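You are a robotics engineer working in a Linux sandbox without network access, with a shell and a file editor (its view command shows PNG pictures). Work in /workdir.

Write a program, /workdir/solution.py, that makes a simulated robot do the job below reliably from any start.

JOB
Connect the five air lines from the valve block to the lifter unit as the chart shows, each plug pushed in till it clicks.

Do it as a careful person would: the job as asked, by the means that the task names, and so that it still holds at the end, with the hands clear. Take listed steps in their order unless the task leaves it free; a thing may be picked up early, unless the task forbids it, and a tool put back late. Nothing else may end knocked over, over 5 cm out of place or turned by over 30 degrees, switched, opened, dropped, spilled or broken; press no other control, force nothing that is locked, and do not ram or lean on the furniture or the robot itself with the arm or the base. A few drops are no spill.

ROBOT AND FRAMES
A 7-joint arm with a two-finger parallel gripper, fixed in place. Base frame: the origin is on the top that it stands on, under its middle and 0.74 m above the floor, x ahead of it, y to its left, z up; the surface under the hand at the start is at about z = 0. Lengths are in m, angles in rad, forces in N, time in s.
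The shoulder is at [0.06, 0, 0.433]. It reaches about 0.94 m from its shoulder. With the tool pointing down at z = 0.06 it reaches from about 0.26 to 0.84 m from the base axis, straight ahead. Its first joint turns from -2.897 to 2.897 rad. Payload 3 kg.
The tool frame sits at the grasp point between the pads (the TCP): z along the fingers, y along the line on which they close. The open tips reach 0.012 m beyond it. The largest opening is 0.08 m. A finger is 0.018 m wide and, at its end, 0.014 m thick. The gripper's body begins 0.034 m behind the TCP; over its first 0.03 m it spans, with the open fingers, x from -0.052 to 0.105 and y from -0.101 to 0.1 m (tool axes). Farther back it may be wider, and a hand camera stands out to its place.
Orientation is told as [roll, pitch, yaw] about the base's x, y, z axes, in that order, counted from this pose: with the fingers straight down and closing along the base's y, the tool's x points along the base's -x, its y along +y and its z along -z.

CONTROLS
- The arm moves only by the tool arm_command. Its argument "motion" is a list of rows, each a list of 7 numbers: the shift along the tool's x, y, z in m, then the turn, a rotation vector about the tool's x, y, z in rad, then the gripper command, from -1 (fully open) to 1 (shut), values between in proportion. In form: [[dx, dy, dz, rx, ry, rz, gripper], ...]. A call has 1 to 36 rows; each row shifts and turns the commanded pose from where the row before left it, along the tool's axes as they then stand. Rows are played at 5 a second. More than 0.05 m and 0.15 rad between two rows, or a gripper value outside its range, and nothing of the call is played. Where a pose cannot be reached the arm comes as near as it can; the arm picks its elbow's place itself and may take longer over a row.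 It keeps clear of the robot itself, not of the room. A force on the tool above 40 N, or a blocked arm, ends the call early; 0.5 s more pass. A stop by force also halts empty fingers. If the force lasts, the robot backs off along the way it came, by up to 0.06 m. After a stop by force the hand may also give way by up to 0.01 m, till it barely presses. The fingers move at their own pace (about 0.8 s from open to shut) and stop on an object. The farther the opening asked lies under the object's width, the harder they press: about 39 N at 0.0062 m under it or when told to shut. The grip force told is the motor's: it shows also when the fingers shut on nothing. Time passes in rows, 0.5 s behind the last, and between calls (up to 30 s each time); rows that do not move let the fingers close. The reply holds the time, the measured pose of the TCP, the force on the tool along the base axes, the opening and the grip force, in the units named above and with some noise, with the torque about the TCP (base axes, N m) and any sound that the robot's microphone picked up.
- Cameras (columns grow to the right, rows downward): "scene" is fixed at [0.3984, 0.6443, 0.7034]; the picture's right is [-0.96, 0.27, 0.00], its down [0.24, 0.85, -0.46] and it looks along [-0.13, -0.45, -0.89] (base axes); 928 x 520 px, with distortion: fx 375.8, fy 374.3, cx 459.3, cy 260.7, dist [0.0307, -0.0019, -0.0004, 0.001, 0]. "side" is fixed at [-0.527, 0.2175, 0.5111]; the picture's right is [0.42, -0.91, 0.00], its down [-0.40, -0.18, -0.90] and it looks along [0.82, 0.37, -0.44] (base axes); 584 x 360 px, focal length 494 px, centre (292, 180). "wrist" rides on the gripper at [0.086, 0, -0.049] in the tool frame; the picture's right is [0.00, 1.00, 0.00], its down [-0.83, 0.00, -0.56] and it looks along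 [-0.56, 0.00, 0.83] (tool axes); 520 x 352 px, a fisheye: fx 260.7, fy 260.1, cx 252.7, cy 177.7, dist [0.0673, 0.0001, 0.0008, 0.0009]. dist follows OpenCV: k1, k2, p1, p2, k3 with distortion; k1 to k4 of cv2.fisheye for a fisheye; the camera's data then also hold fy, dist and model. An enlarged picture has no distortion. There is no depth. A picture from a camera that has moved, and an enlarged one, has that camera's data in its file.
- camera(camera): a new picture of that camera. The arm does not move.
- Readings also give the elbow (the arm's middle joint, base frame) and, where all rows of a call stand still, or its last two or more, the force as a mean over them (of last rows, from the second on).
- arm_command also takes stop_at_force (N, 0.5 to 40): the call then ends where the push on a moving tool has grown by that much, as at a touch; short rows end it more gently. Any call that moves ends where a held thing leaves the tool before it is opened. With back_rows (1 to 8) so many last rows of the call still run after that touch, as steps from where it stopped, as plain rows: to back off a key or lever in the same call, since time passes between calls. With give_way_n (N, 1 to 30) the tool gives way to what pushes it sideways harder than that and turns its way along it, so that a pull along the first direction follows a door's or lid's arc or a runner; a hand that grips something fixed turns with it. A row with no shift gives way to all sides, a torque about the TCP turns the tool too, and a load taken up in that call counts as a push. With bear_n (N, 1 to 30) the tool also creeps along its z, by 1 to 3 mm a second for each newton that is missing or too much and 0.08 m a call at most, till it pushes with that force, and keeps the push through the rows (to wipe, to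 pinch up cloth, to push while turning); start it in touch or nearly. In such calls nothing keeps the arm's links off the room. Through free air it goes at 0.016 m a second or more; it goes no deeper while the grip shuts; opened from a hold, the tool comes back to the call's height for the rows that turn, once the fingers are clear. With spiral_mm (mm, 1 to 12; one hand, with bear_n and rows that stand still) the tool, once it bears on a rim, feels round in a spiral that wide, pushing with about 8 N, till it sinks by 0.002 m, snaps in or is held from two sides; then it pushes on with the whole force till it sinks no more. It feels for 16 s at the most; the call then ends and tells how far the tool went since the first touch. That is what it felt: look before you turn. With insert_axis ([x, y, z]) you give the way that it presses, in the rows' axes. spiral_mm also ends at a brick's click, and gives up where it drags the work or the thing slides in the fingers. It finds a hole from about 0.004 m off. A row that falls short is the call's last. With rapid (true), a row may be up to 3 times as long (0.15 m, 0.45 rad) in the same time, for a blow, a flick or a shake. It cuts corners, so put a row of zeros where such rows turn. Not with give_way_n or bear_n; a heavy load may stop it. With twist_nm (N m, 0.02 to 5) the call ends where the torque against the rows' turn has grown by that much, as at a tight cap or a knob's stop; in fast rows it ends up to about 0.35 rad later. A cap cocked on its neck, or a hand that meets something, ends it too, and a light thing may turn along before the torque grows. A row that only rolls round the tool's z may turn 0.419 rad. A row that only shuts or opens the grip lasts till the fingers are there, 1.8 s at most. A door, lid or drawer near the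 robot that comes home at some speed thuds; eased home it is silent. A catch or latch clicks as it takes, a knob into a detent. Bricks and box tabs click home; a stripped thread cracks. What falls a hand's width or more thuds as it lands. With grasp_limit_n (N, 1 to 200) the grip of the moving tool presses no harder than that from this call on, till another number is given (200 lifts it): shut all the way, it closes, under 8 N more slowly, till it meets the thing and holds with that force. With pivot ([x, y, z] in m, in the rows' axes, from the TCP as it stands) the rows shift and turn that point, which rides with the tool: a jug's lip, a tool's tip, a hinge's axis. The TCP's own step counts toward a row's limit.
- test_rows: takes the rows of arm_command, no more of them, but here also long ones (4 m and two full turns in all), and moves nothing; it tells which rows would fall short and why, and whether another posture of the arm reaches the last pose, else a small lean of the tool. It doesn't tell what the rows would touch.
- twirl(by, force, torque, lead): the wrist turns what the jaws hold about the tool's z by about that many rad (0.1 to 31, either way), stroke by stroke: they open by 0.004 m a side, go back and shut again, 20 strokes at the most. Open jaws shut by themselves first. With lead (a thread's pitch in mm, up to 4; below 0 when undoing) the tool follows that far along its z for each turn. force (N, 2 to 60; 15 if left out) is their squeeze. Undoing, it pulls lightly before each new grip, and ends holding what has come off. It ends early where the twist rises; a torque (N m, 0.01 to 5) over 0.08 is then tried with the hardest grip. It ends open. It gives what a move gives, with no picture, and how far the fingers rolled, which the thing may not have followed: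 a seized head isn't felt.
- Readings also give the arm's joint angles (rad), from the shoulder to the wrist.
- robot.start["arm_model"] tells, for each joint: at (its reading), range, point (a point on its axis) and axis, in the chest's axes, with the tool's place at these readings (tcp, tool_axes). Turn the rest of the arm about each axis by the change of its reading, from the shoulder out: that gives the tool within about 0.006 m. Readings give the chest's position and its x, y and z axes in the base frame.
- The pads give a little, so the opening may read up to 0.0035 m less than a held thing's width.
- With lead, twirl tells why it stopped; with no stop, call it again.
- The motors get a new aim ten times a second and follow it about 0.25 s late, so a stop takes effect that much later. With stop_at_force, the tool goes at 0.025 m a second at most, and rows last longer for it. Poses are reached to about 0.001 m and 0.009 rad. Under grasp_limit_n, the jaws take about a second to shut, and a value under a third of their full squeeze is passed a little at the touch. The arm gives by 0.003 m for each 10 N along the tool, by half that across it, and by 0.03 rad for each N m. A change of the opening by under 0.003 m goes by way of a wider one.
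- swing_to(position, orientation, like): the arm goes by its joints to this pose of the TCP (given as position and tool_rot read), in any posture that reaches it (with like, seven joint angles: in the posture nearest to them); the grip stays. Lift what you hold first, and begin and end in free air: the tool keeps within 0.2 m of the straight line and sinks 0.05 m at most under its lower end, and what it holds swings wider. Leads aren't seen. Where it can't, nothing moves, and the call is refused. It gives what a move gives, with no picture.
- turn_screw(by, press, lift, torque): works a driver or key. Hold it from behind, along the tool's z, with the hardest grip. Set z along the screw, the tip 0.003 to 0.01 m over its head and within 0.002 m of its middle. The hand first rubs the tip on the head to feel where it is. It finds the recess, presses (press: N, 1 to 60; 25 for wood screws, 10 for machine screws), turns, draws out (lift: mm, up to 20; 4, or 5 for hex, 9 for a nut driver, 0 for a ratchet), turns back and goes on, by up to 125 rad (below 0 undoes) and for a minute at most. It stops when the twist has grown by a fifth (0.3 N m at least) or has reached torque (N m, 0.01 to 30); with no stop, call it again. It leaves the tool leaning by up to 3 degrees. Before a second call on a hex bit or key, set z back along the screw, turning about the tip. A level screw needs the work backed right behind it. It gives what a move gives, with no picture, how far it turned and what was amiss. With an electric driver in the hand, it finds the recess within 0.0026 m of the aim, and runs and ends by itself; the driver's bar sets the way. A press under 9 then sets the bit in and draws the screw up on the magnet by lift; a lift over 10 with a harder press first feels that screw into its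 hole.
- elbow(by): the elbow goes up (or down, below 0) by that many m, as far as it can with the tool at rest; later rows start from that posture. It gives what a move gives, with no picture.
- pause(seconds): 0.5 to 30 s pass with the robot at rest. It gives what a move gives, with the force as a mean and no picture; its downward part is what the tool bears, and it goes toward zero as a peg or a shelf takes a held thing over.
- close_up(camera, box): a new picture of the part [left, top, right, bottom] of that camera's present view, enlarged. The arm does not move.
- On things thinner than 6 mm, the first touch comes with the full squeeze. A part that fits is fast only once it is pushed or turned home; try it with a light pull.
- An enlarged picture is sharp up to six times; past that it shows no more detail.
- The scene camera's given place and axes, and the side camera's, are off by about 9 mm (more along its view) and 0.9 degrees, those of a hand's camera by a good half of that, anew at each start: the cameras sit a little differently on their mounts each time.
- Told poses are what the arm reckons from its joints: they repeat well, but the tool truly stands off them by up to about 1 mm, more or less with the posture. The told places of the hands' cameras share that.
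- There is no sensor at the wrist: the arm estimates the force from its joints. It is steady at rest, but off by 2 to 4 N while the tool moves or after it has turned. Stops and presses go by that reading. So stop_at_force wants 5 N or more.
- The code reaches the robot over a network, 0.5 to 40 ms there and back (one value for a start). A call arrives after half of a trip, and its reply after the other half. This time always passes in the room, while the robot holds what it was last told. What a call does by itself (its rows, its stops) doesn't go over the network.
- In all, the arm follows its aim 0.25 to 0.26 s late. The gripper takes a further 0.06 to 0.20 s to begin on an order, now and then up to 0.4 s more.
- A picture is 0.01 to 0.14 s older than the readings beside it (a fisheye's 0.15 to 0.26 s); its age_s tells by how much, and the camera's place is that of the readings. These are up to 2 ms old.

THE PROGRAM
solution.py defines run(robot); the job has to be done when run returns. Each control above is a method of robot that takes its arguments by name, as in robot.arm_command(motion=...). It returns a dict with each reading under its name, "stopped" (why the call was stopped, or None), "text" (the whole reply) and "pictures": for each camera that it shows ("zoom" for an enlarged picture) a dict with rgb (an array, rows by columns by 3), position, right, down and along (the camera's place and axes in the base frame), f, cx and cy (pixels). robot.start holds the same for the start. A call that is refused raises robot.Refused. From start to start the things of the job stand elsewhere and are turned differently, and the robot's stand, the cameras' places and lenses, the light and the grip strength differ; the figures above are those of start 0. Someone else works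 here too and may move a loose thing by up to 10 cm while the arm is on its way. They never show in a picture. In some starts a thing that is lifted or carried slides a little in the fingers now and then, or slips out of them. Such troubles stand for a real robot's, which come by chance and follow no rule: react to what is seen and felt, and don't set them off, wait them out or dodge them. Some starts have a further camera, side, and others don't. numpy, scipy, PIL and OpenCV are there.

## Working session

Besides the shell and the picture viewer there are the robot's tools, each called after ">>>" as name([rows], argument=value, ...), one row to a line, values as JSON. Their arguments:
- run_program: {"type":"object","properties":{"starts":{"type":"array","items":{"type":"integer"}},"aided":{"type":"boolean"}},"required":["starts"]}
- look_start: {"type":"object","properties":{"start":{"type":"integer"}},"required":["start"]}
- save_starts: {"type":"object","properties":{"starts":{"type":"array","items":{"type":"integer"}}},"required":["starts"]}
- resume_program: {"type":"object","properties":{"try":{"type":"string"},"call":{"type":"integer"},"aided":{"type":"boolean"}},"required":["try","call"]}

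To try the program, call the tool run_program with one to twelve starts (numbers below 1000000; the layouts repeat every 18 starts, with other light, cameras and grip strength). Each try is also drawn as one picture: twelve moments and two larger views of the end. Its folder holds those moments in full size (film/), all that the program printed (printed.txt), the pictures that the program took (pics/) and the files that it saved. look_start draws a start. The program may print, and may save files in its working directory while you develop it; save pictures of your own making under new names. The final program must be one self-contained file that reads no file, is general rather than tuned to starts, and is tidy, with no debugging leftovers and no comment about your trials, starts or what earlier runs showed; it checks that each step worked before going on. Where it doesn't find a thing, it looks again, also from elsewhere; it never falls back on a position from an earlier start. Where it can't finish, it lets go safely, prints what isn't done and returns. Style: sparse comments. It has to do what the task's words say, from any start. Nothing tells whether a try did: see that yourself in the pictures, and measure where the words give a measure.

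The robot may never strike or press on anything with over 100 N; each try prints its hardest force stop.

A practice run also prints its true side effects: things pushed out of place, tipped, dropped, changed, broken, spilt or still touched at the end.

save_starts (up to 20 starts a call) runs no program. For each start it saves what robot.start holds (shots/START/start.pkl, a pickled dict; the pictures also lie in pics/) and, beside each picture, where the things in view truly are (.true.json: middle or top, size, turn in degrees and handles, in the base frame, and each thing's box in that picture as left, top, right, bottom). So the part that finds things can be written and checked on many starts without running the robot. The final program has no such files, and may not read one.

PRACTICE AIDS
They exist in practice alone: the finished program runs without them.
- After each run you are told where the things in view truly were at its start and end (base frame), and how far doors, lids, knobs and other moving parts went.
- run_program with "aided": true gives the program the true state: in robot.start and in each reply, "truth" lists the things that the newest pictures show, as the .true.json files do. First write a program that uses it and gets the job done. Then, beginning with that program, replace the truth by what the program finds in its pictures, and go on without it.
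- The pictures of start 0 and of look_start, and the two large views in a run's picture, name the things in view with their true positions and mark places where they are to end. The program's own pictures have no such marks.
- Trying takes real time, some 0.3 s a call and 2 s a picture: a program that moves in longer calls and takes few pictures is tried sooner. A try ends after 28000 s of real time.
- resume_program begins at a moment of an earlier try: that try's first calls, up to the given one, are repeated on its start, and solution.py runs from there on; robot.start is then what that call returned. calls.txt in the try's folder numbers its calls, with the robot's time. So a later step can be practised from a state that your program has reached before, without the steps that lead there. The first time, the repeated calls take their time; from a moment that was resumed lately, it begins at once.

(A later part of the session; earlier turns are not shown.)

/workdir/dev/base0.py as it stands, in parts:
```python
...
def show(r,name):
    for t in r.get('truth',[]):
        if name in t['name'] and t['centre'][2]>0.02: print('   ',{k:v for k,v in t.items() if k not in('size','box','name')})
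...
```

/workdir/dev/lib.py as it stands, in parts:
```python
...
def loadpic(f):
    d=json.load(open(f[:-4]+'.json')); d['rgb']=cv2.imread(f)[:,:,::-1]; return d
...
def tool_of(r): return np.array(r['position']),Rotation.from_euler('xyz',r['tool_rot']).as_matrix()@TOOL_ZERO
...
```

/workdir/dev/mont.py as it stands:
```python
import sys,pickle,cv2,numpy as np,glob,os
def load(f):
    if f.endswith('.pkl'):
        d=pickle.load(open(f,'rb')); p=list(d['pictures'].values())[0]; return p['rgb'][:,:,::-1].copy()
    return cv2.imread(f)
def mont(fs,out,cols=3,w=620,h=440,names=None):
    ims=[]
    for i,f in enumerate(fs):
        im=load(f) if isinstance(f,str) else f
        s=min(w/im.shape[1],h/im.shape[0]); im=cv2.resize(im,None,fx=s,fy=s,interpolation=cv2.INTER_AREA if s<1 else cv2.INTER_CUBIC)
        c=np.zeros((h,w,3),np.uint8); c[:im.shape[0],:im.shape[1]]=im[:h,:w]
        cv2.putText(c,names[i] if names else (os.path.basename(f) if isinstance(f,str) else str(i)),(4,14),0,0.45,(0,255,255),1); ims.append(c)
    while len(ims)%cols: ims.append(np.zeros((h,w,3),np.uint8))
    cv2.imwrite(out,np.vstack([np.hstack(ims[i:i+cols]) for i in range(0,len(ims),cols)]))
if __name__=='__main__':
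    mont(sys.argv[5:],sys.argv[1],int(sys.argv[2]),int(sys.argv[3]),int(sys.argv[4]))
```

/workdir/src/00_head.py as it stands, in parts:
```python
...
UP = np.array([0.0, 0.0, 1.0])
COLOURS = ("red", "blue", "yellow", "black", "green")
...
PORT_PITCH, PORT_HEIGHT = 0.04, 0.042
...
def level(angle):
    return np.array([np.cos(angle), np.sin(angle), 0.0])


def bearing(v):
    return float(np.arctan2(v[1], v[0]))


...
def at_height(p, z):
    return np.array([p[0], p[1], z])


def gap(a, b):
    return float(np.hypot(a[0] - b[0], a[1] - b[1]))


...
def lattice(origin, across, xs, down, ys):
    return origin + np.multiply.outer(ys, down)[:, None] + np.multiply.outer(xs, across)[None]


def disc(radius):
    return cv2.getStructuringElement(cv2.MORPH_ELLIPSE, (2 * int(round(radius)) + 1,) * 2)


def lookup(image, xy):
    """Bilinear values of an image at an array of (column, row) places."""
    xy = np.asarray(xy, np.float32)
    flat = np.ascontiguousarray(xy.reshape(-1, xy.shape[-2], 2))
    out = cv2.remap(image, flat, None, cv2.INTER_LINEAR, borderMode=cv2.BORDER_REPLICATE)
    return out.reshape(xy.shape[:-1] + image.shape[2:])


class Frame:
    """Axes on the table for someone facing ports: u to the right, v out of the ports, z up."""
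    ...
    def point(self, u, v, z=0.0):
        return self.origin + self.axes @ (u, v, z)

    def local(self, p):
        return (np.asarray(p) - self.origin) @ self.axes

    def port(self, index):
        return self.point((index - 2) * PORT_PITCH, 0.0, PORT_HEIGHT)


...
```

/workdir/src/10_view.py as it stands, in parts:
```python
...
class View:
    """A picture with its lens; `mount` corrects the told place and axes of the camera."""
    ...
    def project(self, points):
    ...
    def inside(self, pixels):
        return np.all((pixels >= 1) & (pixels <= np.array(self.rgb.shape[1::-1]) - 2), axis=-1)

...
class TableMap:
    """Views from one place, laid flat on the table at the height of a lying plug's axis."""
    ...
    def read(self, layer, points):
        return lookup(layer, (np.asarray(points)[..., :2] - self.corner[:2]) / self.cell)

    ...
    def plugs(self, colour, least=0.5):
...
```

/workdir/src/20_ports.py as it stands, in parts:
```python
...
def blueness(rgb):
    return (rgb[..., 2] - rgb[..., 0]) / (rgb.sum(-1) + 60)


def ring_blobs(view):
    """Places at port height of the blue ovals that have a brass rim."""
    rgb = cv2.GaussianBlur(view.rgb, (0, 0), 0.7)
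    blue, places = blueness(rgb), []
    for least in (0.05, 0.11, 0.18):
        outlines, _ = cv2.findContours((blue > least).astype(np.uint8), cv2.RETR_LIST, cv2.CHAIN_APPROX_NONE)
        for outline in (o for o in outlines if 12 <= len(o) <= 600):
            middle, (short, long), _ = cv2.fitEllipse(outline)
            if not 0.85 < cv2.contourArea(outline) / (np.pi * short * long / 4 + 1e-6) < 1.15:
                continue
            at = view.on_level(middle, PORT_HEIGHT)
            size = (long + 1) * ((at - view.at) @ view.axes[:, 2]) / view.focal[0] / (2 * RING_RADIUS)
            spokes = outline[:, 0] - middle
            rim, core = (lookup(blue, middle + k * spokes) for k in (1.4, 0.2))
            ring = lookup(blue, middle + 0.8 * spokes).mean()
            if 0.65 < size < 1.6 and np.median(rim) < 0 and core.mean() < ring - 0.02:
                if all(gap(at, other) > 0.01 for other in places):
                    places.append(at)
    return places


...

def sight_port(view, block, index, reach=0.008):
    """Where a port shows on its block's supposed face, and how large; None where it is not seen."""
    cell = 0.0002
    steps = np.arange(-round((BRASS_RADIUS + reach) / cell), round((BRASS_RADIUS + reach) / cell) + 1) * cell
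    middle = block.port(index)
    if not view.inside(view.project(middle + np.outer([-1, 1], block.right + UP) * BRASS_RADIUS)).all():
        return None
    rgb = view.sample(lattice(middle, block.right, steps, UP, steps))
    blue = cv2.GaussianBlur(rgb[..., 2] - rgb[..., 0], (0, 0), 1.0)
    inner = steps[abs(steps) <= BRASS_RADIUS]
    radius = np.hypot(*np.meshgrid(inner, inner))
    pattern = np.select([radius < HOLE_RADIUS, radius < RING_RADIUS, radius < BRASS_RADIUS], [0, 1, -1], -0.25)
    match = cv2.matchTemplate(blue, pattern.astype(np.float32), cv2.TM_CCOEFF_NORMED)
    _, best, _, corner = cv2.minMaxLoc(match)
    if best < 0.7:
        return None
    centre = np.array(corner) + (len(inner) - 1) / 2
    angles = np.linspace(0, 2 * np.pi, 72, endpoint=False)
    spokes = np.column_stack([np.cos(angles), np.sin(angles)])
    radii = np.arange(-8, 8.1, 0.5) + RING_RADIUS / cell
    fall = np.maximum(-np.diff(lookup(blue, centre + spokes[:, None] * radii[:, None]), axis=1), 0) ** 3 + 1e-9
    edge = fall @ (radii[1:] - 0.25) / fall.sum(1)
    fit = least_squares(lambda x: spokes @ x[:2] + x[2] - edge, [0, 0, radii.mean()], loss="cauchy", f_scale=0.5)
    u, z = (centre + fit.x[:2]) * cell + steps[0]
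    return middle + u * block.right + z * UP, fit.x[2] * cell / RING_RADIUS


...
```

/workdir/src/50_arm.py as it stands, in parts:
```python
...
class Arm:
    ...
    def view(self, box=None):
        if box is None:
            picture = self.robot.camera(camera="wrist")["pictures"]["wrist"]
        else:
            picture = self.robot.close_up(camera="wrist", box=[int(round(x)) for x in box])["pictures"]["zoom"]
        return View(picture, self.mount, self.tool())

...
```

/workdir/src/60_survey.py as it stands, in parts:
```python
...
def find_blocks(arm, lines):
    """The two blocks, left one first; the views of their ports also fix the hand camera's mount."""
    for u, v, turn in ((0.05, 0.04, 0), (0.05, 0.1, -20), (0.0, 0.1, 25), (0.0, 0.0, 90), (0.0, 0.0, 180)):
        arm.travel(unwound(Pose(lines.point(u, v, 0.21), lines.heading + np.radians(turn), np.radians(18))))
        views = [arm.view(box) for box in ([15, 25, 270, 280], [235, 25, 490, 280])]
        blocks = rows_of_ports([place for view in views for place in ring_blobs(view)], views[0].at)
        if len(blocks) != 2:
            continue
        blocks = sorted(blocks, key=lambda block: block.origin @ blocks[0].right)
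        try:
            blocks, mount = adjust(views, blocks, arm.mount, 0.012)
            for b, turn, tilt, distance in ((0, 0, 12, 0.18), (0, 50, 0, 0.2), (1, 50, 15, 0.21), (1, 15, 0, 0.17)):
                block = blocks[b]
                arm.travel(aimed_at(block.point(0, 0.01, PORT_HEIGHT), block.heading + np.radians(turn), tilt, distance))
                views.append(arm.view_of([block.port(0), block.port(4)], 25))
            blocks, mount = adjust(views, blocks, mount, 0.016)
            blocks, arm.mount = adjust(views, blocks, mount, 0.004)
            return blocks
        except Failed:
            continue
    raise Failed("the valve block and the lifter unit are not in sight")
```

>>> run_program(starts=[1,2,3,4,5,6,8,9], aided=true)

```text
start 1: the program ran to its end; ended at 23 s after 21 calls; force stops 0; side effects: none; picture: runs/010_start1/film.png
truly, at the start (base frame, m): red air line middle [0.497, 0.32, 0.003]; red plug middle [0.569, 0.224, 0.008], turned -157.0 degrees; red plug middle [0.514, 0.201, 0.008], turned -157.0 degrees; blue air line middle [0.37, 0.282, 0.004]; blue plug middle [0.364, 0.157, 0.008], turned 146.0 degrees; blue plug middle [0.315, 0.191, 0.008], turned 146.0 degrees; yellow air line middle [0.729, 0.313, 0.004]; yellow plug middle [0.814, 0.23, 0.008], turned -149.0 degrees; yellow plug middle [0.763, 0.199, 0.008], turned -149.0 degrees; black air line middle [0.388, 0.349, 0.003]; black plug middle [0.453, 0.248, 0.008], turned -162.0 degrees; black plug middle [0.396, 0.229, 0.008], turned -162.0 degrees; green air line middle [0.671, 0.334, 0.004]; green plug middle [0.707, 0.219, 0.008], turned -179.0 degrees; green plug middle [0.647, 0.218, 0.008], turned -178.0 degrees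; air line chart middle [0.456, -0.137, 0.133], turned -175.0 degrees
truly, at the end (base frame, m): red air line middle [0.497, 0.32, 0.003]; red plug middle [0.569, 0.224, 0.008], turned -157.0 degrees; red plug middle [0.514, 0.201, 0.008], turned -157.0 degrees; blue air line middle [0.37, 0.282, 0.004]; blue plug middle [0.364, 0.157, 0.008], turned 146.0 degrees; blue plug middle [0.315, 0.191, 0.008], turned 146.0 degrees; yellow air line middle [0.729, 0.313, 0.004]; yellow plug middle [0.814, 0.23, 0.008], turned -149.0 degrees; yellow plug middle [0.763, 0.199, 0.008], turned -149.0 degrees; black air line middle [0.388, 0.349, 0.003]; black plug middle [0.453, 0.248, 0.008], turned -162.0 degrees; black plug middle [0.396, 0.229, 0.008], turned -162.0 degrees; green air line middle [0.671, 0.334, 0.004]; green plug middle [0.707, 0.219, 0.008], turned -179.0 degrees; green plug middle [0.647, 0.218, 0.008], turned -178.0 degrees

start 2: the program ran to its end; ended at 24 s after 22 calls; force stops 0; side effects: none; picture: runs/010_start2/film.png
truly, at the start (base frame, m): red air line middle [0.434, 0.334, 0.004]; red plug middle [0.521, 0.253, 0.007], turned -151.0 degrees; red plug middle [0.47, 0.218, 0.007], turned -149.0 degrees; blue air line middle [0.321, 0.43, 0.003]; blue plug middle [0.339, 0.312, 0.008], turned 175.0 degrees; blue plug middle [0.28, 0.318, 0.008], turned 174.0 degrees; yellow air line middle [0.735, 0.315, 0.003]; yellow plug middle [0.731, 0.196, 0.008], turned 164.0 degrees; yellow plug middle [0.674, 0.212, 0.008], turned 164.0 degrees; black air line middle [0.391, 0.359, 0.004]; black plug middle [0.414, 0.242, 0.008], turned 179.0 degrees; black plug middle [0.355, 0.245, 0.008], turned 179.0 degrees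; green air line middle [0.585, 0.325, 0.003]; green plug middle [0.629, 0.213, 0.008], turned -173.0 degrees; green plug middle [0.569, 0.206, 0.008], turned -173.0 degrees; air line chart middle [0.469, -0.063, 0.133], turned -177.0 degrees
truly, at the end (base frame, m): red air line middle [0.434, 0.334, 0.004]; red plug middle [0.521, 0.253, 0.007], turned -151.0 degrees; red plug middle [0.47, 0.218, 0.007], turned -149.0 degrees; blue air line middle [0.321, 0.43, 0.003]; blue plug middle [0.339, 0.312, 0.008], turned 175.0 degrees; blue plug middle [0.28, 0.318, 0.008], turned 174.0 degrees; yellow air line middle [0.735, 0.315, 0.003]; yellow plug middle [0.731, 0.196, 0.008], turned 164.0 degrees; yellow plug middle [0.674, 0.212, 0.008], turned 164.0 degrees; black air line middle [0.391, 0.359, 0.004]; black plug middle [0.414, 0.242, 0.008], turned 179.0 degrees; black plug middle [0.355, 0.245, 0.008], turned 179.0 degrees; green air line middle [0.585, 0.325, 0.003]; green plug middle [0.629, 0.213, 0.008], turned -173.0 degrees; green plug middle [0.569, 0.206, 0.008], turned -173.0 degrees

start 3: the program ran to its end; ended at 22 s after 21 calls; force stops 0; side effects: none; picture: runs/010_start3/film.png
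truly, at the start (base frame, m): red air line middle [0.544, 0.328, 0.003]; red plug middle [0.587, 0.216, 0.008], turned -173.0 degrees; red plug middle [0.527, 0.209, 0.008], turned -173.0 degrees; blue air line middle [0.329, 0.388, 0.003]; blue plug middle [0.364, 0.274, 0.008], turned -177.0 degrees; blue plug middle [0.305, 0.271, 0.008], turned -177.0 degrees; yellow air line middle [0.773, 0.301, 0.003]; yellow plug middle [0.829, 0.195, 0.008], turned -166.0 degrees; yellow plug middle [0.771, 0.181, 0.008], turned -166.0 degrees; black air line middle [0.456, 0.373, 0.003]; black plug middle [0.48, 0.255, 0.008], turned 177.0 degrees; black plug middle [0.42, 0.258, 0.008], turned 177.0 degrees; green air line middle [0.65, 0.302, 0.003]; green plug middle [0.693, 0.19, 0.008], turned -174.0 degrees; green plug middle [0.633, 0.183, 0.008], turned -174.0 degrees; air line chart middle [0.448, -0.134, 0.133], turned 175.0 degrees
truly, at the end (base frame, m): red air line middle [0.544, 0.328, 0.003]; red plug middle [0.587, 0.216, 0.008], turned -173.0 degrees; red plug middle [0.527, 0.209, 0.008], turned -173.0 degrees; blue air line middle [0.329, 0.388, 0.003]; blue plug middle [0.364, 0.274, 0.008], turned -177.0 degrees; blue plug middle [0.305, 0.271, 0.008], turned -177.0 degrees; yellow air line middle [0.773, 0.301, 0.003]; yellow plug middle [0.829, 0.195, 0.008], turned -166.0 degrees; yellow plug middle [0.771, 0.181, 0.008], turned -166.0 degrees; black air line middle [0.456, 0.373, 0.003]; black plug middle [0.48, 0.255, 0.008], turned 177.0 degrees; black plug middle [0.42, 0.258, 0.008], turned 177.0 degrees; green air line middle [0.65, 0.302, 0.003]; green plug middle [0.693, 0.19, 0.008], turned -174.0 degrees; green plug middle [0.633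, 0.183, 0.008], turned -174.0 degrees

start 4: the program ran to its end; ended at 38 s after 29 calls; force stops 0; side effects: none; picture: runs/010_start4/film.png
truly, at the start (base frame, m): red air line middle [0.124, 0.569, 0.005]; red plug middle [0.232, 0.511, 0.007], turned -132.0 degrees; red plug middle [0.188, 0.471, 0.007], turned -131.0 degrees; blue air line middle [-0.096, 0.449, 0.003]; blue plug middle [0.024, 0.451, 0.008], turned -104.0 degrees; blue plug middle [0.01, 0.393, 0.008], turned -104.0 degrees; yellow air line middle [0.243, 0.72, 0.006]; yellow plug middle [0.358, 0.696, 0.007], turned -114.0 degrees; yellow plug middle [0.335, 0.641, 0.007], turned -123.0 degrees; black air line middle [0.086, 0.498, 0.004]; black plug middle [0.176, 0.426, 0.007], turned -144.0 degrees; black plug middle [0.136, 0.386, 0.008], turned -142.0 degrees; green air line middle [0.246, 0.7, 0.003]; green plug middle [0.301, 0.587, 0.008], turned -167.0 degrees; green plug middle [0.237, 0.586, 0.008], turned -163.0 degrees
truly, at the end (base frame, m): red air line middle [0.124, 0.569, 0.005]; red plug middle [0.232, 0.511, 0.007], turned -132.0 degrees; red plug middle [0.188, 0.471, 0.007], turned -131.0 degrees; blue air line middle [-0.096, 0.449, 0.003]; blue plug middle [0.024, 0.451, 0.008], turned -104.0 degrees; blue plug middle [0.01, 0.393, 0.008], turned -104.0 degrees; yellow air line middle [0.243, 0.72, 0.006]; yellow plug middle [0.358, 0.696, 0.007], turned -114.0 degrees; yellow plug middle [0.335, 0.641, 0.007], turned -123.0 degrees; black air line middle [0.086, 0.498, 0.004]; black plug middle [0.176, 0.426, 0.007], turned -144.0 degrees; black plug middle [0.136, 0.386, 0.008], turned -142.0 degrees; green air line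 middle [0.246, 0.7, 0.003]; green plug middle [0.301, 0.587, 0.008], turned -167.0 degrees; green plug middle [0.237, 0.586, 0.008], turned -163.0 degrees

start 5: the program ran to its end; ended at 25 s after 25 calls; force stops 0; side effects: none; picture: runs/010_start5/film.png
truly, at the start (base frame, m): red air line middle [0.511, 0.347, 0.003]; red plug middle [0.57, 0.242, 0.008], turned -165.0 degrees; red plug middle [0.512, 0.227, 0.008], turned -165.0 degrees; blue air line middle [0.343, 0.258, 0.003]; blue plug middle [0.375, 0.143, 0.008], turned -179.0 degrees; blue plug middle [0.315, 0.142, 0.008], turned -179.0 degrees; yellow air line middle [0.722, 0.277, 0.003]; yellow plug middle [0.808, 0.194, 0.008], turned -148.0 degrees; yellow plug middle [0.757, 0.163, 0.008], turned -148.0 degrees; black air line middle [0.418, 0.318, 0.003]; black plug middle [0.451, 0.203, 0.008], turned -179.0 degrees; black plug middle [0.391, 0.202, 0.008], turned -179.0 degrees; green air line middle [0.617, 0.34, 0.003]; green plug middle [0.68, 0.238, 0.008], turned -163.0 degrees; green plug middle [0.623, 0.221, 0.008], turned -163.0 degrees
truly, at the end (base frame, m): red air line middle [0.511, 0.347, 0.003]; red plug middle [0.57, 0.242, 0.008], turned -165.0 degrees; red plug middle [0.512, 0.227, 0.008], turned -165.0 degrees; blue air line middle [0.343, 0.258, 0.003]; blue plug middle [0.375, 0.143, 0.008], turned -179.0 degrees; blue plug middle [0.315, 0.142, 0.008], turned -179.0 degrees; yellow air line middle [0.722, 0.277, 0.003]; yellow plug middle [0.808, 0.194, 0.008], turned -148.0 degrees; yellow plug middle [0.757, 0.163, 0.008], turned -148.0 degrees; black air line middle [0.418, 0.318, 0.003]; black plug middle [0.451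, 0.203, 0.008], turned -179.0 degrees; black plug middle [0.391, 0.202, 0.008], turned -179.0 degrees; green air line middle [0.617, 0.34, 0.003]; green plug middle [0.68, 0.238, 0.008], turned -163.0 degrees; green plug middle [0.623, 0.221, 0.008], turned -163.0 degrees

start 6: the program crashed; ended at 22 s after 21 calls; force stops 0; side effects: none; picture: runs/010_start6/film.png
truly, at the start (base frame, m): red air line middle [0.625, -0.168, 0.005]; red plug middle [0.548, -0.264, 0.007], turned 132.0 degrees; red plug middle [0.517, -0.213, 0.007], turned 129.0 degrees; blue air line middle [0.431, -0.027, 0.003]; blue plug middle [0.35, -0.116, 0.008], turned 123.0 degrees; blue plug middle [0.317, -0.066, 0.008], turned 123.0 degrees; yellow air line middle [0.75, -0.248, 0.004]; yellow plug middle [0.675, -0.342, 0.008], turned 128.0 degrees; yellow plug middle [0.639, -0.294, 0.008], turned 126.0 degrees; black air line middle [0.562, -0.121, 0.003]; black plug middle [0.459, -0.179, 0.008], turned 108.0 degrees; black plug middle [0.441, -0.122, 0.008], turned 104.0 degrees; green air line middle [0.722, -0.344, 0.003]; green plug middle [0.629, -0.42, 0.008], turned 115.0 degrees; green plug middle [0.604, -0.365, 0.008], turned 115.0 degrees; air line chart middle [0.292, -0.477, 0.133], turned 139.0 degrees
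truly, at the end (base frame, m): red air line middle [0.625, -0.168, 0.005]; red plug middle [0.548, -0.264, 0.007], turned 132.0 degrees; red plug middle [0.517, -0.213, 0.007], turned 129.0 degrees; blue air line middle [0.431, -0.027, 0.003]; blue plug middle [0.35, -0.116, 0.008], turned 123.0 degrees; blue plug middle [0.317, -0.066, 0.008], turned 123.0 degrees; yellow air line middle [0.75, -0.248, 0.004]; yellow plug middle [0.675, -0.342, 0.008], turned 128.0 degrees; yellow plug middle [0.639, -0.294, 0.008], turned 126.0 degrees; black air line middle [0.562, -0.121, 0.003]; black plug middle [0.459, -0.179, 0.008], turned 108.0 degrees; black plug middle [0.441, -0.122, 0.008], turned 104.0 degrees; green air line middle [0.722, -0.344, 0.003]; green plug middle [0.629, -0.42, 0.008], turned 115.0 degrees; green plug middle [0.604, -0.365, 0.008], turned 115.0 degrees; air line chart middle [0.292, -0.477, 0.133], turned 139.0 degrees
Traceback (most recent call last):
  File "solution.py", line 592, in wrapped
    inner(Spy(robot))
    ~~~~~^^^^^^^^^^^^
  File "solution.py", line 605, in run
    blocks = find_blocks(arm, lines)
  File "solution.py", line 555, in find_blocks
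    raise Failed("the valve block and the lifter unit are not in sight")
<run_path>.Failed: the valve block and the lifter unit are not in sight

start 8: the program ran to its end; ended at 23 s after 21 calls; force stops 0; side effects: none; picture: runs/010_start8/film.png
truly, at the start (base frame, m): red air line middle [0.562, 0.394, 0.003]; red plug middle [0.57, 0.274, 0.008], turned 170.0 degrees; red plug middle [0.512, 0.285, 0.008], turned 170.0 degrees; blue air line middle [0.357, 0.428, 0.003]; blue plug middle [0.392, 0.313, 0.008], turned -177.0 degrees; blue plug middle [0.333, 0.31, 0.008], turned -177.0 degrees; yellow air line middle [0.785, 0.322, 0.004]; yellow plug middle [0.848, 0.221, 0.008], turned -161.0 degrees; yellow plug middle [0.792, 0.201, 0.007], turned -170.0 degrees; black air line middle [0.48, 0.296, 0.003]; black plug middle [0.566, 0.206, 0.008], turned -177.0 degrees; black plug middle [0.506, 0.203, 0.008], turned -177.0 degrees; green air line middle [0.701, 0.378, 0.005]; green plug middle [0.685, 0.263, 0.007], turned 155.0 degrees; green plug middle [0.629, 0.28, 0.007], turned 162.0 degrees
truly, at the end (base frame, m): red air line middle [0.562, 0.394, 0.003]; red plug middle [0.57, 0.274, 0.008], turned 170.0 degrees; red plug middle [0.512, 0.285, 0.008], turned 170.0 degrees; blue air line middle [0.357, 0.428, 0.003]; blue plug middle [0.392, 0.313, 0.008], turned -177.0 degrees; blue plug middle [0.333, 0.31, 0.008], turned -177.0 degrees; yellow air line middle [0.785, 0.322, 0.004]; yellow plug middle [0.848, 0.221, 0.008], turned -161.0 degrees; yellow plug middle [0.792, 0.201, 0.007], turned -170.0 degrees; black air line middle [0.48, 0.296, 0.003]; black plug middle [0.566, 0.206, 0.008], turned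 -177.0 degrees; black plug middle [0.506, 0.203, 0.008], turned -177.0 degrees; green air line middle [0.701, 0.378, 0.005]; green plug middle [0.685, 0.263, 0.007], turned 155.0 degrees; green plug middle [0.629, 0.28, 0.007], turned 162.0 degrees

start 9: the program ran to its end; ended at 24 s after 22 calls; force stops 0; side effects: none; picture: runs/010_start9/film.png
truly, at the start (base frame, m): red air line middle [0.533, 0.478, 0.003]; red plug middle [0.592, 0.374, 0.008], turned -165.0 degrees; red plug middle [0.535, 0.358, 0.008], turned -165.0 degrees; blue air line middle [0.33, 0.393, 0.003]; blue plug middle [0.284, 0.283, 0.008], turned 143.0 degrees; blue plug middle [0.236, 0.319, 0.008], turned 143.0 degrees; yellow air line middle [0.74, 0.381, 0.003]; yellow plug middle [0.788, 0.271, 0.008], turned -171.0 degrees; yellow plug middle [0.729, 0.261, 0.008], turned -171.0 degrees; black air line middle [0.412, 0.445, 0.005]; black plug middle [0.444, 0.329, 0.008], turned -177.0 degrees; black plug middle [0.39, 0.329, 0.007], turned 179.0 degrees; green air line middle [0.538, 0.389, 0.007]; green plug middle [0.55, 0.269, 0.008], turned 168.0 degrees; green plug middle [0.492, 0.281, 0.008], turned 168.0 degrees; air line chart middle [0.463, -0.024, 0.133], turned 177.0 degrees
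truly, at the end (base frame, m): red air line middle [0.533, 0.478, 0.003]; red plug middle [0.592, 0.374, 0.008], turned -165.0 degrees; red plug middle [0.535, 0.358, 0.008], turned -165.0 degrees; blue air line middle [0.33, 0.393, 0.003]; blue plug middle [0.284, 0.283, 0.008], turned 143.0 degrees; blue plug middle [0.236, 0.319, 0.008], turned 143.0 degrees; yellow air line middle [0.74, 0.381, 0.003]; yellow plug middle [0.788, 0.271, 0.008], turned -171.0 degrees; yellow plug middle [0.729, 0.261, 0.008], turned -171.0 degrees; black air line middle [0.412, 0.445, 0.005]; black plug middle [0.444, 0.329, 0.008], turned -177.0 degrees; black plug middle [0.39, 0.329, 0.007], turned 179.0 degrees; green air line middle [0.538, 0.389, 0.007]; green plug middle [0.55, 0.269, 0.008], turned 168.0 degrees; green plug middle [0.492, 0.281, 0.008], turned 168.0 degrees
```

```bash
cd /workdir && for s in 1 2 3 4 5 6 8 9; do echo "-- $s"; grep -v "elbow\|real s" runs/010_start$s/log.txt | cut -c1-140 | awk '/adjust/{l=$0;next} !/\] \[/{print} END{print l}'; done; python dev/mont.py v/m.png 4 300 300 $(ls runs/010_start6/pics/*_zoom.png | sed -n '3,6p') $(ls runs/010_start4/pics/*_zoom.png | sed -n '3,4p')  $(ls runs/010_start5/pics/*_zoom.png | sed -n '3,4p') && echo ok
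```

```text
-- 1
[3 5s] lines [0.5921 0.2131 0.    ] 1.676
[13 16s]    > out of reach, approached as far as the arm can: row 1
[15 18s] adjust 30 rms mm 0.2718 mount [-5.9299  0.9013  2.1699  2.8076  3.7948 -4.8744] [0.6866 0.103  1.5723 0.4165 0.1028 1.5729]
-- 2
[3 4s] lines [0.531  0.2519 0.    ] 1.637
[7 9s]    > out of reach, approached as far as the arm can: row 1
[14 17s]    > out of reach, approached as far as the arm can: row 1
[16 19s] adjust 30 rms mm 0.1138 mount [-3.04    4.227  -3.0891  5.3691 -3.6952 -0.916 ] [0.6357 0.1537 1.5694 0.3657 0.154  1.5717]
-- 3
[3 5s] lines [0.5824 0.2284 0.    ] 1.701
[13 15s]    > out of reach, approached as far as the arm can: row 1
[15 17s] adjust 30 rms mm 0.1765 mount [3.9605 7.1561 0.7692 4.7179 3.4477 3.9754] [0.6865 0.1051 1.5712 0.4164 0.105  1.5716]
-- 4
[1 2s]    > out of reach, approached as far as the arm can: row 1
[5 15s] lines [0.2    0.5507 0.    ] 2.458
[6 16s]    > out of reach, approached as far as the arm can: row 1
[10 19s]    > out of reach, approached as far as the arm can: row 1
[13 22s]    > out of reach, approached as far as the arm can: row 1
[16 25s]    > out of reach, approached as far as the arm can: row 1
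[19 29s]    > out of reach, approached as far as the arm can: row 1
[22 33s]    > out of reach, approached as far as the arm can: row 1
[26 36s]    > out of reach, approached as far as the arm can: row 1
[21 32s] adjust 30 rms mm 0.1512 mount [-0.5821  1.1329 -4.2028 -1.7495 -5.8058  2.1552] [0.3718 0.5237 2.3566 0.1814 0.3325 2.3585]
-- 5
[3 5s] lines [0.5768 0.2055 0.    ] 1.854
[10 10s]    > out of reach, approached as far as the arm can: row 1
[17 18s]    > out of reach, approached as far as the arm can: row 1
[19 21s] adjust 31 rms mm 0.1945 mount [ 1.8077  5.3237  2.5163  9.5813 -7.7251  1.0412] [0.6837 0.103  1.5698 0.4137 0.1031 1.5718]
-- 6
[3 6s] lines [ 0.5489 -0.2574  0.    ] 0.5924
[7 9s]    > out of reach, approached as far as the arm can: row 1
[11 12s]    > out of reach, approached as far as the arm can: row 1
[15 16s]    > out of reach, approached as far as the arm can: row 1
[21 22s] Traceback (most recent call last):
  File "solution.py", line 592, in wrapped
    inner(Spy(robot))
    ~~~~~^^^^^^^^^^^^
  File "solution.py", line 605, in run
    blocks = find_blocks(arm, lines)
  File "solution.py", line 555, in find_blocks
    raise Failed("the valve block and the lifter unit are not in sight")
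<run_path>.Failed: the valve block and the lifter unit are not in sight


-- 8
[3 5s] lines [0.5993 0.2758 0.    ] 1.509
[13 16s]    > out of reach, approached as far as the arm can: row 1
[15 18s] adjust 30 rms mm 0.1325 mount [-5.0371 -2.9846  4.1305  4.785   6.1516 -1.6719] [0.6848 0.1563 1.5704 0.4149 0.1562 1.5711]
-- 9
[3 5s] lines [0.5304 0.3129 0.    ] 1.478
[7 9s]    > out of reach, approached as far as the arm can: row 1
[10 12s]    > out of reach, approached as far as the arm can: row 1
[16 19s] adjust 30 rms mm 0.1986 mount [-3.3278 -0.8848 -5.2691  0.2568  0.2828  3.5297] [0.6356 0.2073 1.5691 0.3653 0.2073 1.5703]
ok
```

View /workdir/v/m.png

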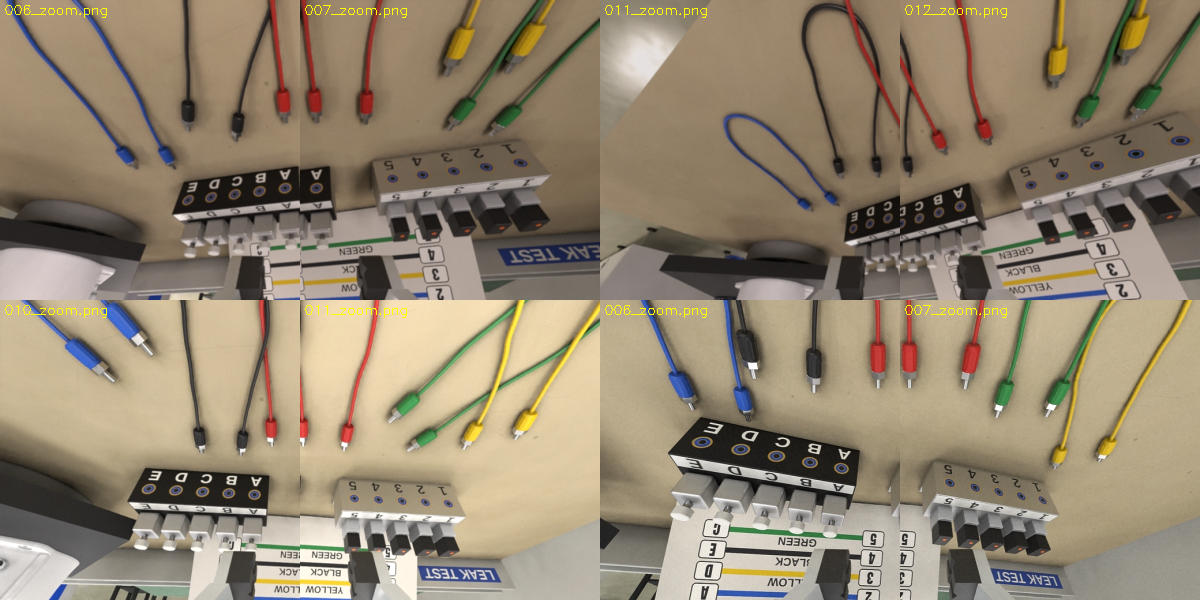

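```bash
cd /workdir && grep elbow runs/010_start4/log.txt | head -8; grep elbow runs/010_start9/log.txt | head -4; python - <<'E'
s=open('/workdir/src/20_ports.py').read()
old=s[s.index('def ring_blobs'):s.index('def sight_port')]
new='''def blue_spots(view):
    """Places at port height that are bluer than everything around them."""
    steps = np.arange(-0.55, 0.55, 0.0015)
    points = lattice(at_height(view.at, PORT_HEIGHT), level(0), steps, level(np.pi / 2), steps)
    pixels = view.project(points)
    blue = cv2.GaussianBlur(blueness(lookup(view.rgb, pixels)), (0, 0), 2.3)
    ring = cv2.circle(np.zeros((23, 23), np.uint8), (11, 11), 11, 1)
    lead = (blue - cv2.dilate(blue, ring)) * view.inside(pixels) * (blue == cv2.dilate(blue, disc(8)))
    best = np.argsort(-lead.ravel())[:20]
    return list(points.reshape(-1, 3)[best[lead.ravel()[best] > 0.012]])


def rows_of_ports(views):
    """Frames of the rows of five evenly spaced ports that the views show."""
    places, rows = [place for view in views for place in blue_spots(view)], []
    for a, b in combinations(places, 2):
        if abs(gap(a, b) / (4 * PORT_PITCH) - 1) > 0.12 or any(gap((a + b) / 2, r.origin) < 0.15 for r in rows):
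            continue
        if sum(any(gap(a + (b - a) * k / 4, p) < 0.006 for p in places) for k in (1, 2, 3)) >= 2:
            out = np.cross(b - a, UP)
            row = Frame((a + b) / 2, bearing(out * np.sign(out @ (views[0].at - a))))
            if all(any(sight_port(view, row, i) for view in views) for i in range(5)):
                rows.append(row)
    return rows


'''
s=s.replace(old,new).replace("if best < 0.7:","if best < 0.62:")
open('/workdir/src/20_ports.py','w').write(s)
s=open('/workdir/src/60_survey.py').read()
s=s.replace("rows_of_ports([place for view in views for place in ring_blobs(view)], views[0].at)","rows_of_ports(views)")
open('/workdir/src/60_survey.py','w').write(s)
E
cd dev; cat > t3.py <<'E'
from lib import *
import lib
np.set_printoptions(precision=3,suppress=True,linewidth=200)
orig=cv2.minMaxLoc; B=[]
def spy(m):
    r=orig(m); B.append(r[1]); return r
cv2.minMaxLoc=spy
for d in sorted(glob.glob('../runs/010_*')+glob.glob('../runs/00[89]_*')):
    fs=sorted(glob.glob(d+'/pics/*_zoom.png'))[2:4]
    V=[View(loadpic(f)) for f in fs]; t=time.time(); B.clear()
    R=rows_of_ports(V)
    print(d[8:],[len(blue_spots(v)) for v in V],[(r.origin[:2],round(r.heading,2)) for r in R],round(time.time()-t,2),np.sort(B)[:4])
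E
python t3.py | sed 's/array//g'
```

```text
[0 0s] elbow [0.2621, 0.189, 0.607] [0.452, 1.014, 1.669, 2.447, -1.127, 1.211, -3.442]
[1 2s] elbow [0.192, 0.1431, 0.6962] [0.387, 0.616, 1.667, 2.487, -0.817, 0.911, -3.632]
[5 15s] elbow [0.1071, 0.0579, 0.751] [-0.789, 0.086, 2.012, 2.297, 0.236, 0.866, 1.538]
[6 16s] elbow [0.1071, 0.0579, 0.751] [-0.789, 0.086, 2.012, 2.297, 0.236, 0.866, 1.538]
[9 18s] elbow [-0.0829, 0.2059, 0.642] [-0.688, -0.714, 2.155, 2.094, 0.442, 0.866, 1.894]
[10 19s] elbow [-0.035, 0.206, 0.668] [-0.881, -0.567, 2.36, 2.108, 0.19, 0.812, 2.063]
[12 21s] elbow [0.033, 0.294, 0.5733] [-1.285, -0.935, 2.368, 1.812, 0.609, 0.78, 1.592]
[13 22s] elbow [0.1011, 0.2732, 0.608] [-1.593, -0.768, 2.709, 1.84, 0.162, 0.681, 1.862]
[6 8s] elbow [0.0978, 0.2619, 0.6241] [1.691, 0.789, -1.002, 1.99, 0.529, 1.004, 2.075]
[7 9s] elbow [0.099, 0.2619, 0.6239] [1.689, 0.789, -1.002, 1.99, 0.527, 1.002, 2.075]
[9 10s] elbow [0.2239, 0.2561, 0.554] [1.208, 1.016, -0.853, 1.754, 0.712, 0.866, 1.632]
[10 12s] elbow [0.284, 0.1601, 0.609] [0.703, 0.752, -0.283, 1.794, 0.012, 0.716, 2.044]
008_start10 [11, 9] [(([0.182, 0.322]), 2.36)] 0.43 [0.809 0.816 0.83  0.832]
008_start11 [10, 14] [(([0.368, 0.209]), 1.56), (([0.631, 0.206]), 1.56)] 0.44 [0.845 0.849 0.85  0.855]
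008_start17 [11, 13] [(([0.415, 0.196]), 1.58), (([0.687, 0.199]), 1.58)] 0.42 [0.844 0.851 0.857 0.858]
008_start9 [10, 11] [(([0.366, 0.2  ]), 1.58), (([0.64 , 0.201]), 1.57)] 0.45 [0.825 0.83  0.837 0.838]
009_start0 [8, 12] [(([0.37 , 0.528]), 2.38)] 0.4 [0.877 0.878 0.881 0.883]
009_start11 [10, 14] [(([0.368, 0.209]), 1.56), (([0.631, 0.206]), 1.56)] 0.4 [0.846 0.848 0.85  0.855]
010_start1 [11, 10] [(([0.417, 0.1  ]), 1.57), (([0.697, 0.098]), 1.56)] 0.42 [0.773 0.78  0.797 0.806]
010_start2 [11, 11] [(([0.37 , 0.154]), 1.57), (([0.64 , 0.154]), 1.55)] 0.41 [0.799 0.811 0.828 0.839]
010_start3 [12, 11] [(([0.409, 0.11 ]), 1.58), (([0.68, 0.11]), 1.57)] 0.41 [0.801 0.809 0.824 0.83 ]
010_start4 [12, 11] [(([0.184, 0.333]), 2.36), (([0.375, 0.525]), 2.36)] 0.39 [0.8   0.807 0.817 0.822]
010_start5 [10, 11] [(([0.416, 0.106]), 1.54)] 0.36 [0.854 0.87  0.884 0.893]
010_start6 [12, 15] [(([ 0.369, -0.224]), 0.79), (([ 0.563, -0.416]), 0.79)] 0.42 [0.79  0.795 0.806 0.815]
010_start8 [8, 10] [] 0.35 []
010_start9 [11, 11] [(([0.367, 0.201]), 1.57), (([0.64 , 0.203]), 1.57)] 0.41 [0.816 0.82  0.822 0.824]
```

```bash
cd /workdir && sed -i 's/(0, 0), 2.3)/(0, 0), 3.4)/; s/np.zeros((23, 23), np.uint8), (11, 11), 11, 1)/np.zeros((27, 27), np.uint8), (13, 13), 13, 1)/; s/> 0.012\])/> 0.008])/; s/p) < 0.006 for p in places/p) < 0.008 for p in places/' src/20_ports.py && cd dev && python t3.py | sed 's/array//g' | cut -c1-130; python - <<'E'
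import pickle
for s in range(20):
    S=pickle.load(open(f'../shots/{s}/start.pkl','rb')); print(s,S['joint angles'],S['position'])
E
```

```text
008_start10 [11, 11] [(([0.182, 0.325]), 2.37), (([0.375, 0.519]), 2.35)] 0.46 [0.824 0.825 0.832 0.833]
008_start11 [8, 12] [(([0.37 , 0.212]), 1.56), (([0.63 , 0.209]), 1.55)] 0.44 [0.844 0.847 0.849 0.858]
008_start17 [10, 12] [(([0.417, 0.199]), 1.58), (([0.687, 0.201]), 1.56)] 0.42 [0.832 0.845 0.862 0.863]
008_start9 [11, 9] [(([0.367, 0.203]), 1.58), (([0.637, 0.204]), 1.57)] 0.44 [0.839 0.842 0.851 0.853]
009_start0 [9, 11] [(([0.185, 0.335]), 2.4), (([0.367, 0.529]), 2.38)] 0.42 [0.85  0.865 0.878 0.881]
009_start11 [8, 12] [(([0.369, 0.212]), 1.56), (([0.63 , 0.208]), 1.55)] 0.44 [0.846 0.849 0.85  0.856]
010_start1 [12, 10] [(([0.42 , 0.103]), 1.57), (([0.694, 0.1  ]), 1.55)] 0.42 [0.776 0.786 0.812 0.815]
010_start2 [14, 10] [(([0.372, 0.157]), 1.57), (([0.638, 0.157]), 1.56)] 0.41 [0.815 0.825 0.837 0.846]
010_start3 [11, 11] [(([0.412, 0.111]), 1.58), (([0.678, 0.113]), 1.57)] 0.42 [0.807 0.815 0.828 0.838]
010_start4 [13, 11] [(([0.183, 0.337]), 2.36), (([0.372, 0.526]), 2.36)] 0.41 [0.803 0.811 0.822 0.828]
010_start5 [9, 11] [(([0.413, 0.106]), 1.57), (([0.686, 0.105]), 1.56)] 0.41 [0.769 0.784 0.812 0.817]
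010_start6 [11, 11] [(([ 0.372, -0.224]), 0.8), (([ 0.562, -0.412]), 0.79)] 0.42 [0.792 0.799 0.81  0.82 ]
010_start8 [10, 10] [(([0.411, 0.146]), 1.58), (([0.69 , 0.149]), 1.6)] 0.42 [0.758 0.773 0.791 0.794]
010_start9 [11, 9] [(([0.369, 0.203]), 1.58), (([0.637, 0.205]), 1.56)] 0.4 [0.819 0.823 0.825 0.827]
0 [1.274, -0.393, 0.26, 2.632, 0.127, 0.897, 1.435] [0.0743, 0.3968, 0.3722]
1 [0.007, -0.199, 0.016, 2.608, 0.005, 0.735, 0.019] [0.4845, 0.0094, 0.3223]
2 [0.031, -0.225, 0.038, 2.635, 0.01, 0.733, 0.063] [0.4746, 0.0282, 0.3217]
3 [0.138, -0.295, -0.501, 2.553, -0.185, 0.857, -0.223] [0.4604, -0.1523, 0.3591]
4 [0.452, 1.014, 1.669, 2.447, -1.127, 1.211, -3.442] [-0.156, 0.3952, 0.2974]
5 [0.567, 0.04, 0.003, 2.337, 0.0, 0.763, 0.571] [0.4882, 0.2739, 0.3182]
6 [-1.094, -0.122, -0.012, 2.449, -0.003, 0.815, -1.105] [0.2696, -0.4177, 0.3464]
7 [0.689, 0.079, 0.012, 2.334, -0.002, 0.731, 0.703] [0.452, 0.3305, 0.3038]
8 [0.822, -0.213, 0.038, 2.697, 0.014, 0.658, 0.848] [0.3228, 0.304, 0.2989]
9 [0.18, -0.134, 0.044, 2.621, 0.009, 0.654, 0.215] [0.476, 0.0939, 0.2959]
10 [1.414, 0.049, 0.005, 2.374, 0.0, 0.721, 1.419] [0.1356, 0.495, 0.3031]
11 [0.757, -0.19, 0.038, 2.506, 0.01, 0.824, 0.791] [0.3734, 0.3201, 0.3522]
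12 [0.977, 0.12, 0.017, 2.297, -0.003, 0.726, 0.997] [0.345, 0.4399, 0.2973]
13 [1.407, -0.028, 0.187, 2.48, 0.009, 0.688, 1.588] [0.049, 0.4694, 0.3]
14 [0.15, -0.101, -0.239, 2.304, -0.03, 0.935, -0.068] [0.5548, -0.0462, 0.3873]
15 [0.92, -0.15, 0.049, 2.505, 0.01, 0.787, 0.96] [0.317, 0.3723, 0.338]
16 [0.344, -0.178, 0.04, 2.597, 0.012, 0.721, 0.375] [0.458, 0.16, 0.3178]
17 [0.07, -0.19, 0.028, 2.581, 0.007, 0.75, 0.093] [0.4896, 0.0418, 0.3276]
18 [1.363, -0.01, 0.002, 2.285, 0.0, 0.867, 1.367] [0.1647, 0.5026, 0.358]
19 [0.014, -0.272, -0.037, 2.449, -0.012, 0.963, -0.014] [0.5053, -0.0104, 0.4016]
```

```bash
cd /workdir/dev && cat >> lib.py <<'E'
def log(*a): pass
np.set_printoptions(precision=3,suppress=True,linewidth=200)
def survey(d):
    S=pickle.load(open(d+'/survey.pkl','rb')); B=[Frame(*b) for b in S['blocks']]
    f=Frame((B[0].origin+B[1].origin)/2,bearing(B[0].out+B[1].out))
    return B,f,[View(p,S['mount'],t) for p,t in S['over']],[View(p,S['mount'],t) for p,t in S['chart']]
class Top:
    """picture in the frame's axes: blocks at the top"""
    def __init__(s,m,f,cell=0.002,U=0.42,V0=-0.03,V1=0.45):
        s.f,s.cell,s.U,s.V0=f,cell,U,V0
        P=lattice(f.point(0,0),f.right,np.arange(-U,U,cell),f.out,np.arange(V0,V1,cell))
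        s.im=(m.read(m.rgb,P)*(0.5+0.5*m.read(m.seen.astype(np.float32),P)[...,None])).astype(np.uint8)[:,:,::-1].copy()
    def px(s,p):
        q=s.f.local(p); return np.round(np.stack([(q[...,0]+s.U),(q[...,1]-s.V0)],-1)/s.cell).astype(np.int32)
    def line(s,pts,col=(255,255,255),closed=False): cv2.polylines(s.im,[s.px(np.array(pts))],closed,col,1)
    def plug(s,p):
        d=level(p.heading); n=level(p.heading+np.pi/2)
        s.line([p.at+a*d+b*n for a,b in [(-.012,-.01),(.012,-.01),(.03,0),(.012,.01),(-.012,.01)]],(255,255,0),True)
        cv2.putText(s.im,f'{p.score*100:.0f}',tuple(s.px(p.at)+(6,0)),0,0.33,(255,255,255),1)
E
cat > t4.py <<'E'
from lib import *
ims=[];N=[]
for d in sorted(glob.glob('../runs/010_*/survey.pkl')):
    d=d[:-11]; B,f,O,C=survey(d); t=time.time()
    m=TableMap(O,f.point(0,0.2),0.48,0.0015,B); P=[p for c in COLOURS for p in m.plugs(c,0.5)]
    T=Top(m,f)
    for p in P: T.plug(p)
    for a,b in ((0,1),(4,2),(3,4)):
        A,Z=B[0].port(a),B[1].port(b); s=gap(A,Z)/2; h=np.sqrt(0.19**2-s**2)
        T.line([(A+Z)/2+f.right*s*np.cos(t)+f.out*(0.03+h*np.sin(t)) for t in np.linspace(0,np.pi,30)],(200,200,200))
    ims.append(T.im);N.append(d[8:]); print(time.time()-t)
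mont(ims,'../v/m.png',3,420,240,N)
E
python t4.py
```

```text
0.3465232849121094
0.3287489414215088
0.3123815059661865
0.36730456352233887
0.3249499797821045
0.3612544536590576
0.34307336807250977
```

View /workdir/v/m.png

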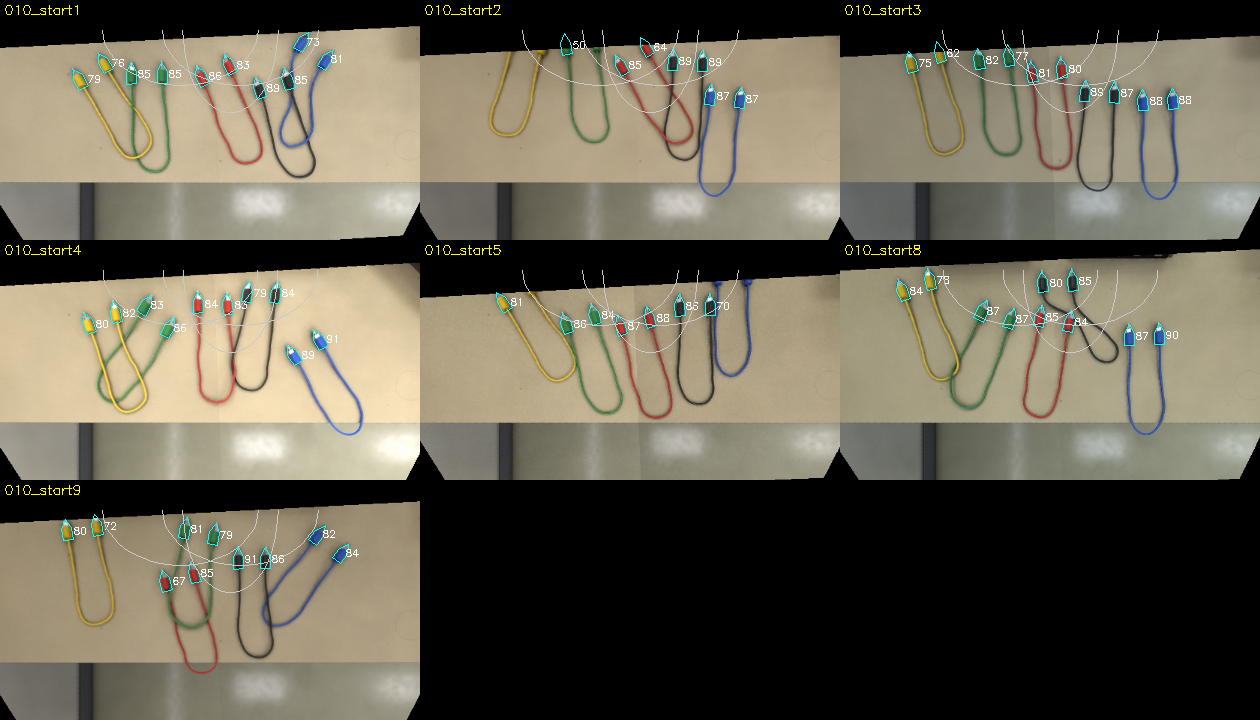

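```bash
cd /workdir/dev && cat >> lib.py <<'E'
def shots_of(d):
    """(call index, name, kwargs, picture, last reading, truth) for each picture of a run"""
    R=pickle.load(open(d+'/rec.pkl','rb')); fs=[f for f in sorted(glob.glob(d+'/pics/*.png')) if '/000_' not in f]; out=[]; last=R[0][2]
    for i,(n,kw,r) in enumerate(R[1:],1):
        if n in('camera','close_up') and r and fs: out.append((i,n,kw,fs.pop(0),last,r.get('truth')))
        elif 'position' in r: last=r
    return out
def mount_of(d):
    l=[x for x in open(d+'/log.txt') if 'adjust' in x][-1]; a=[np.array(x.split(']')[0].split(),float) for x in l.split('[')[2:]]
    return a[0]/1000,[Frame(r,r[2]) for r in a[1].reshape(2,3)]
def held(pattern):
    out=[]
    for d in sorted(glob.glob(pattern)):
        M,B=mount_of(d)
        for i,n,kw,f,last,T in shots_of(d):
            if n=='close_up' and 0.01<last['width']<0.018 and T:
                at,ax=tool_of(last); P=[t for t in T if 'plug' in t['name'] and np.linalg.norm(t['centre']-at)<0.03]
                if P: t=min(P,key=lambda t:np.linalg.norm(t['centre']-at)); out.append((f,View(loadpic(f),M,(at,ax)),t['name'].split()[0],t))
    return out
E
python - <<'E'
from lib import *
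H=held('../runs/009_*')
sel=[H[i] for i in (0,2,3,7,9,10)]
mont([(255*(v.rgb[100:350,160:360,::-1]/255)**0.75).astype(np.uint8) for f,v,c,t in sel],'../v/m.png',3,400,500,[f[12:] for f,v,c,t in sel])
print(len(H),H[0][3])
E
```

```text
12 {'name': 'red plug', 'centre': [0.182, 0.391, 0.031], 'size': [0.014, 0.015, 0.042], 'yaw': -134.0, 'tilt': 91, 'foot_top_z': [0.023, 0.039]}
```

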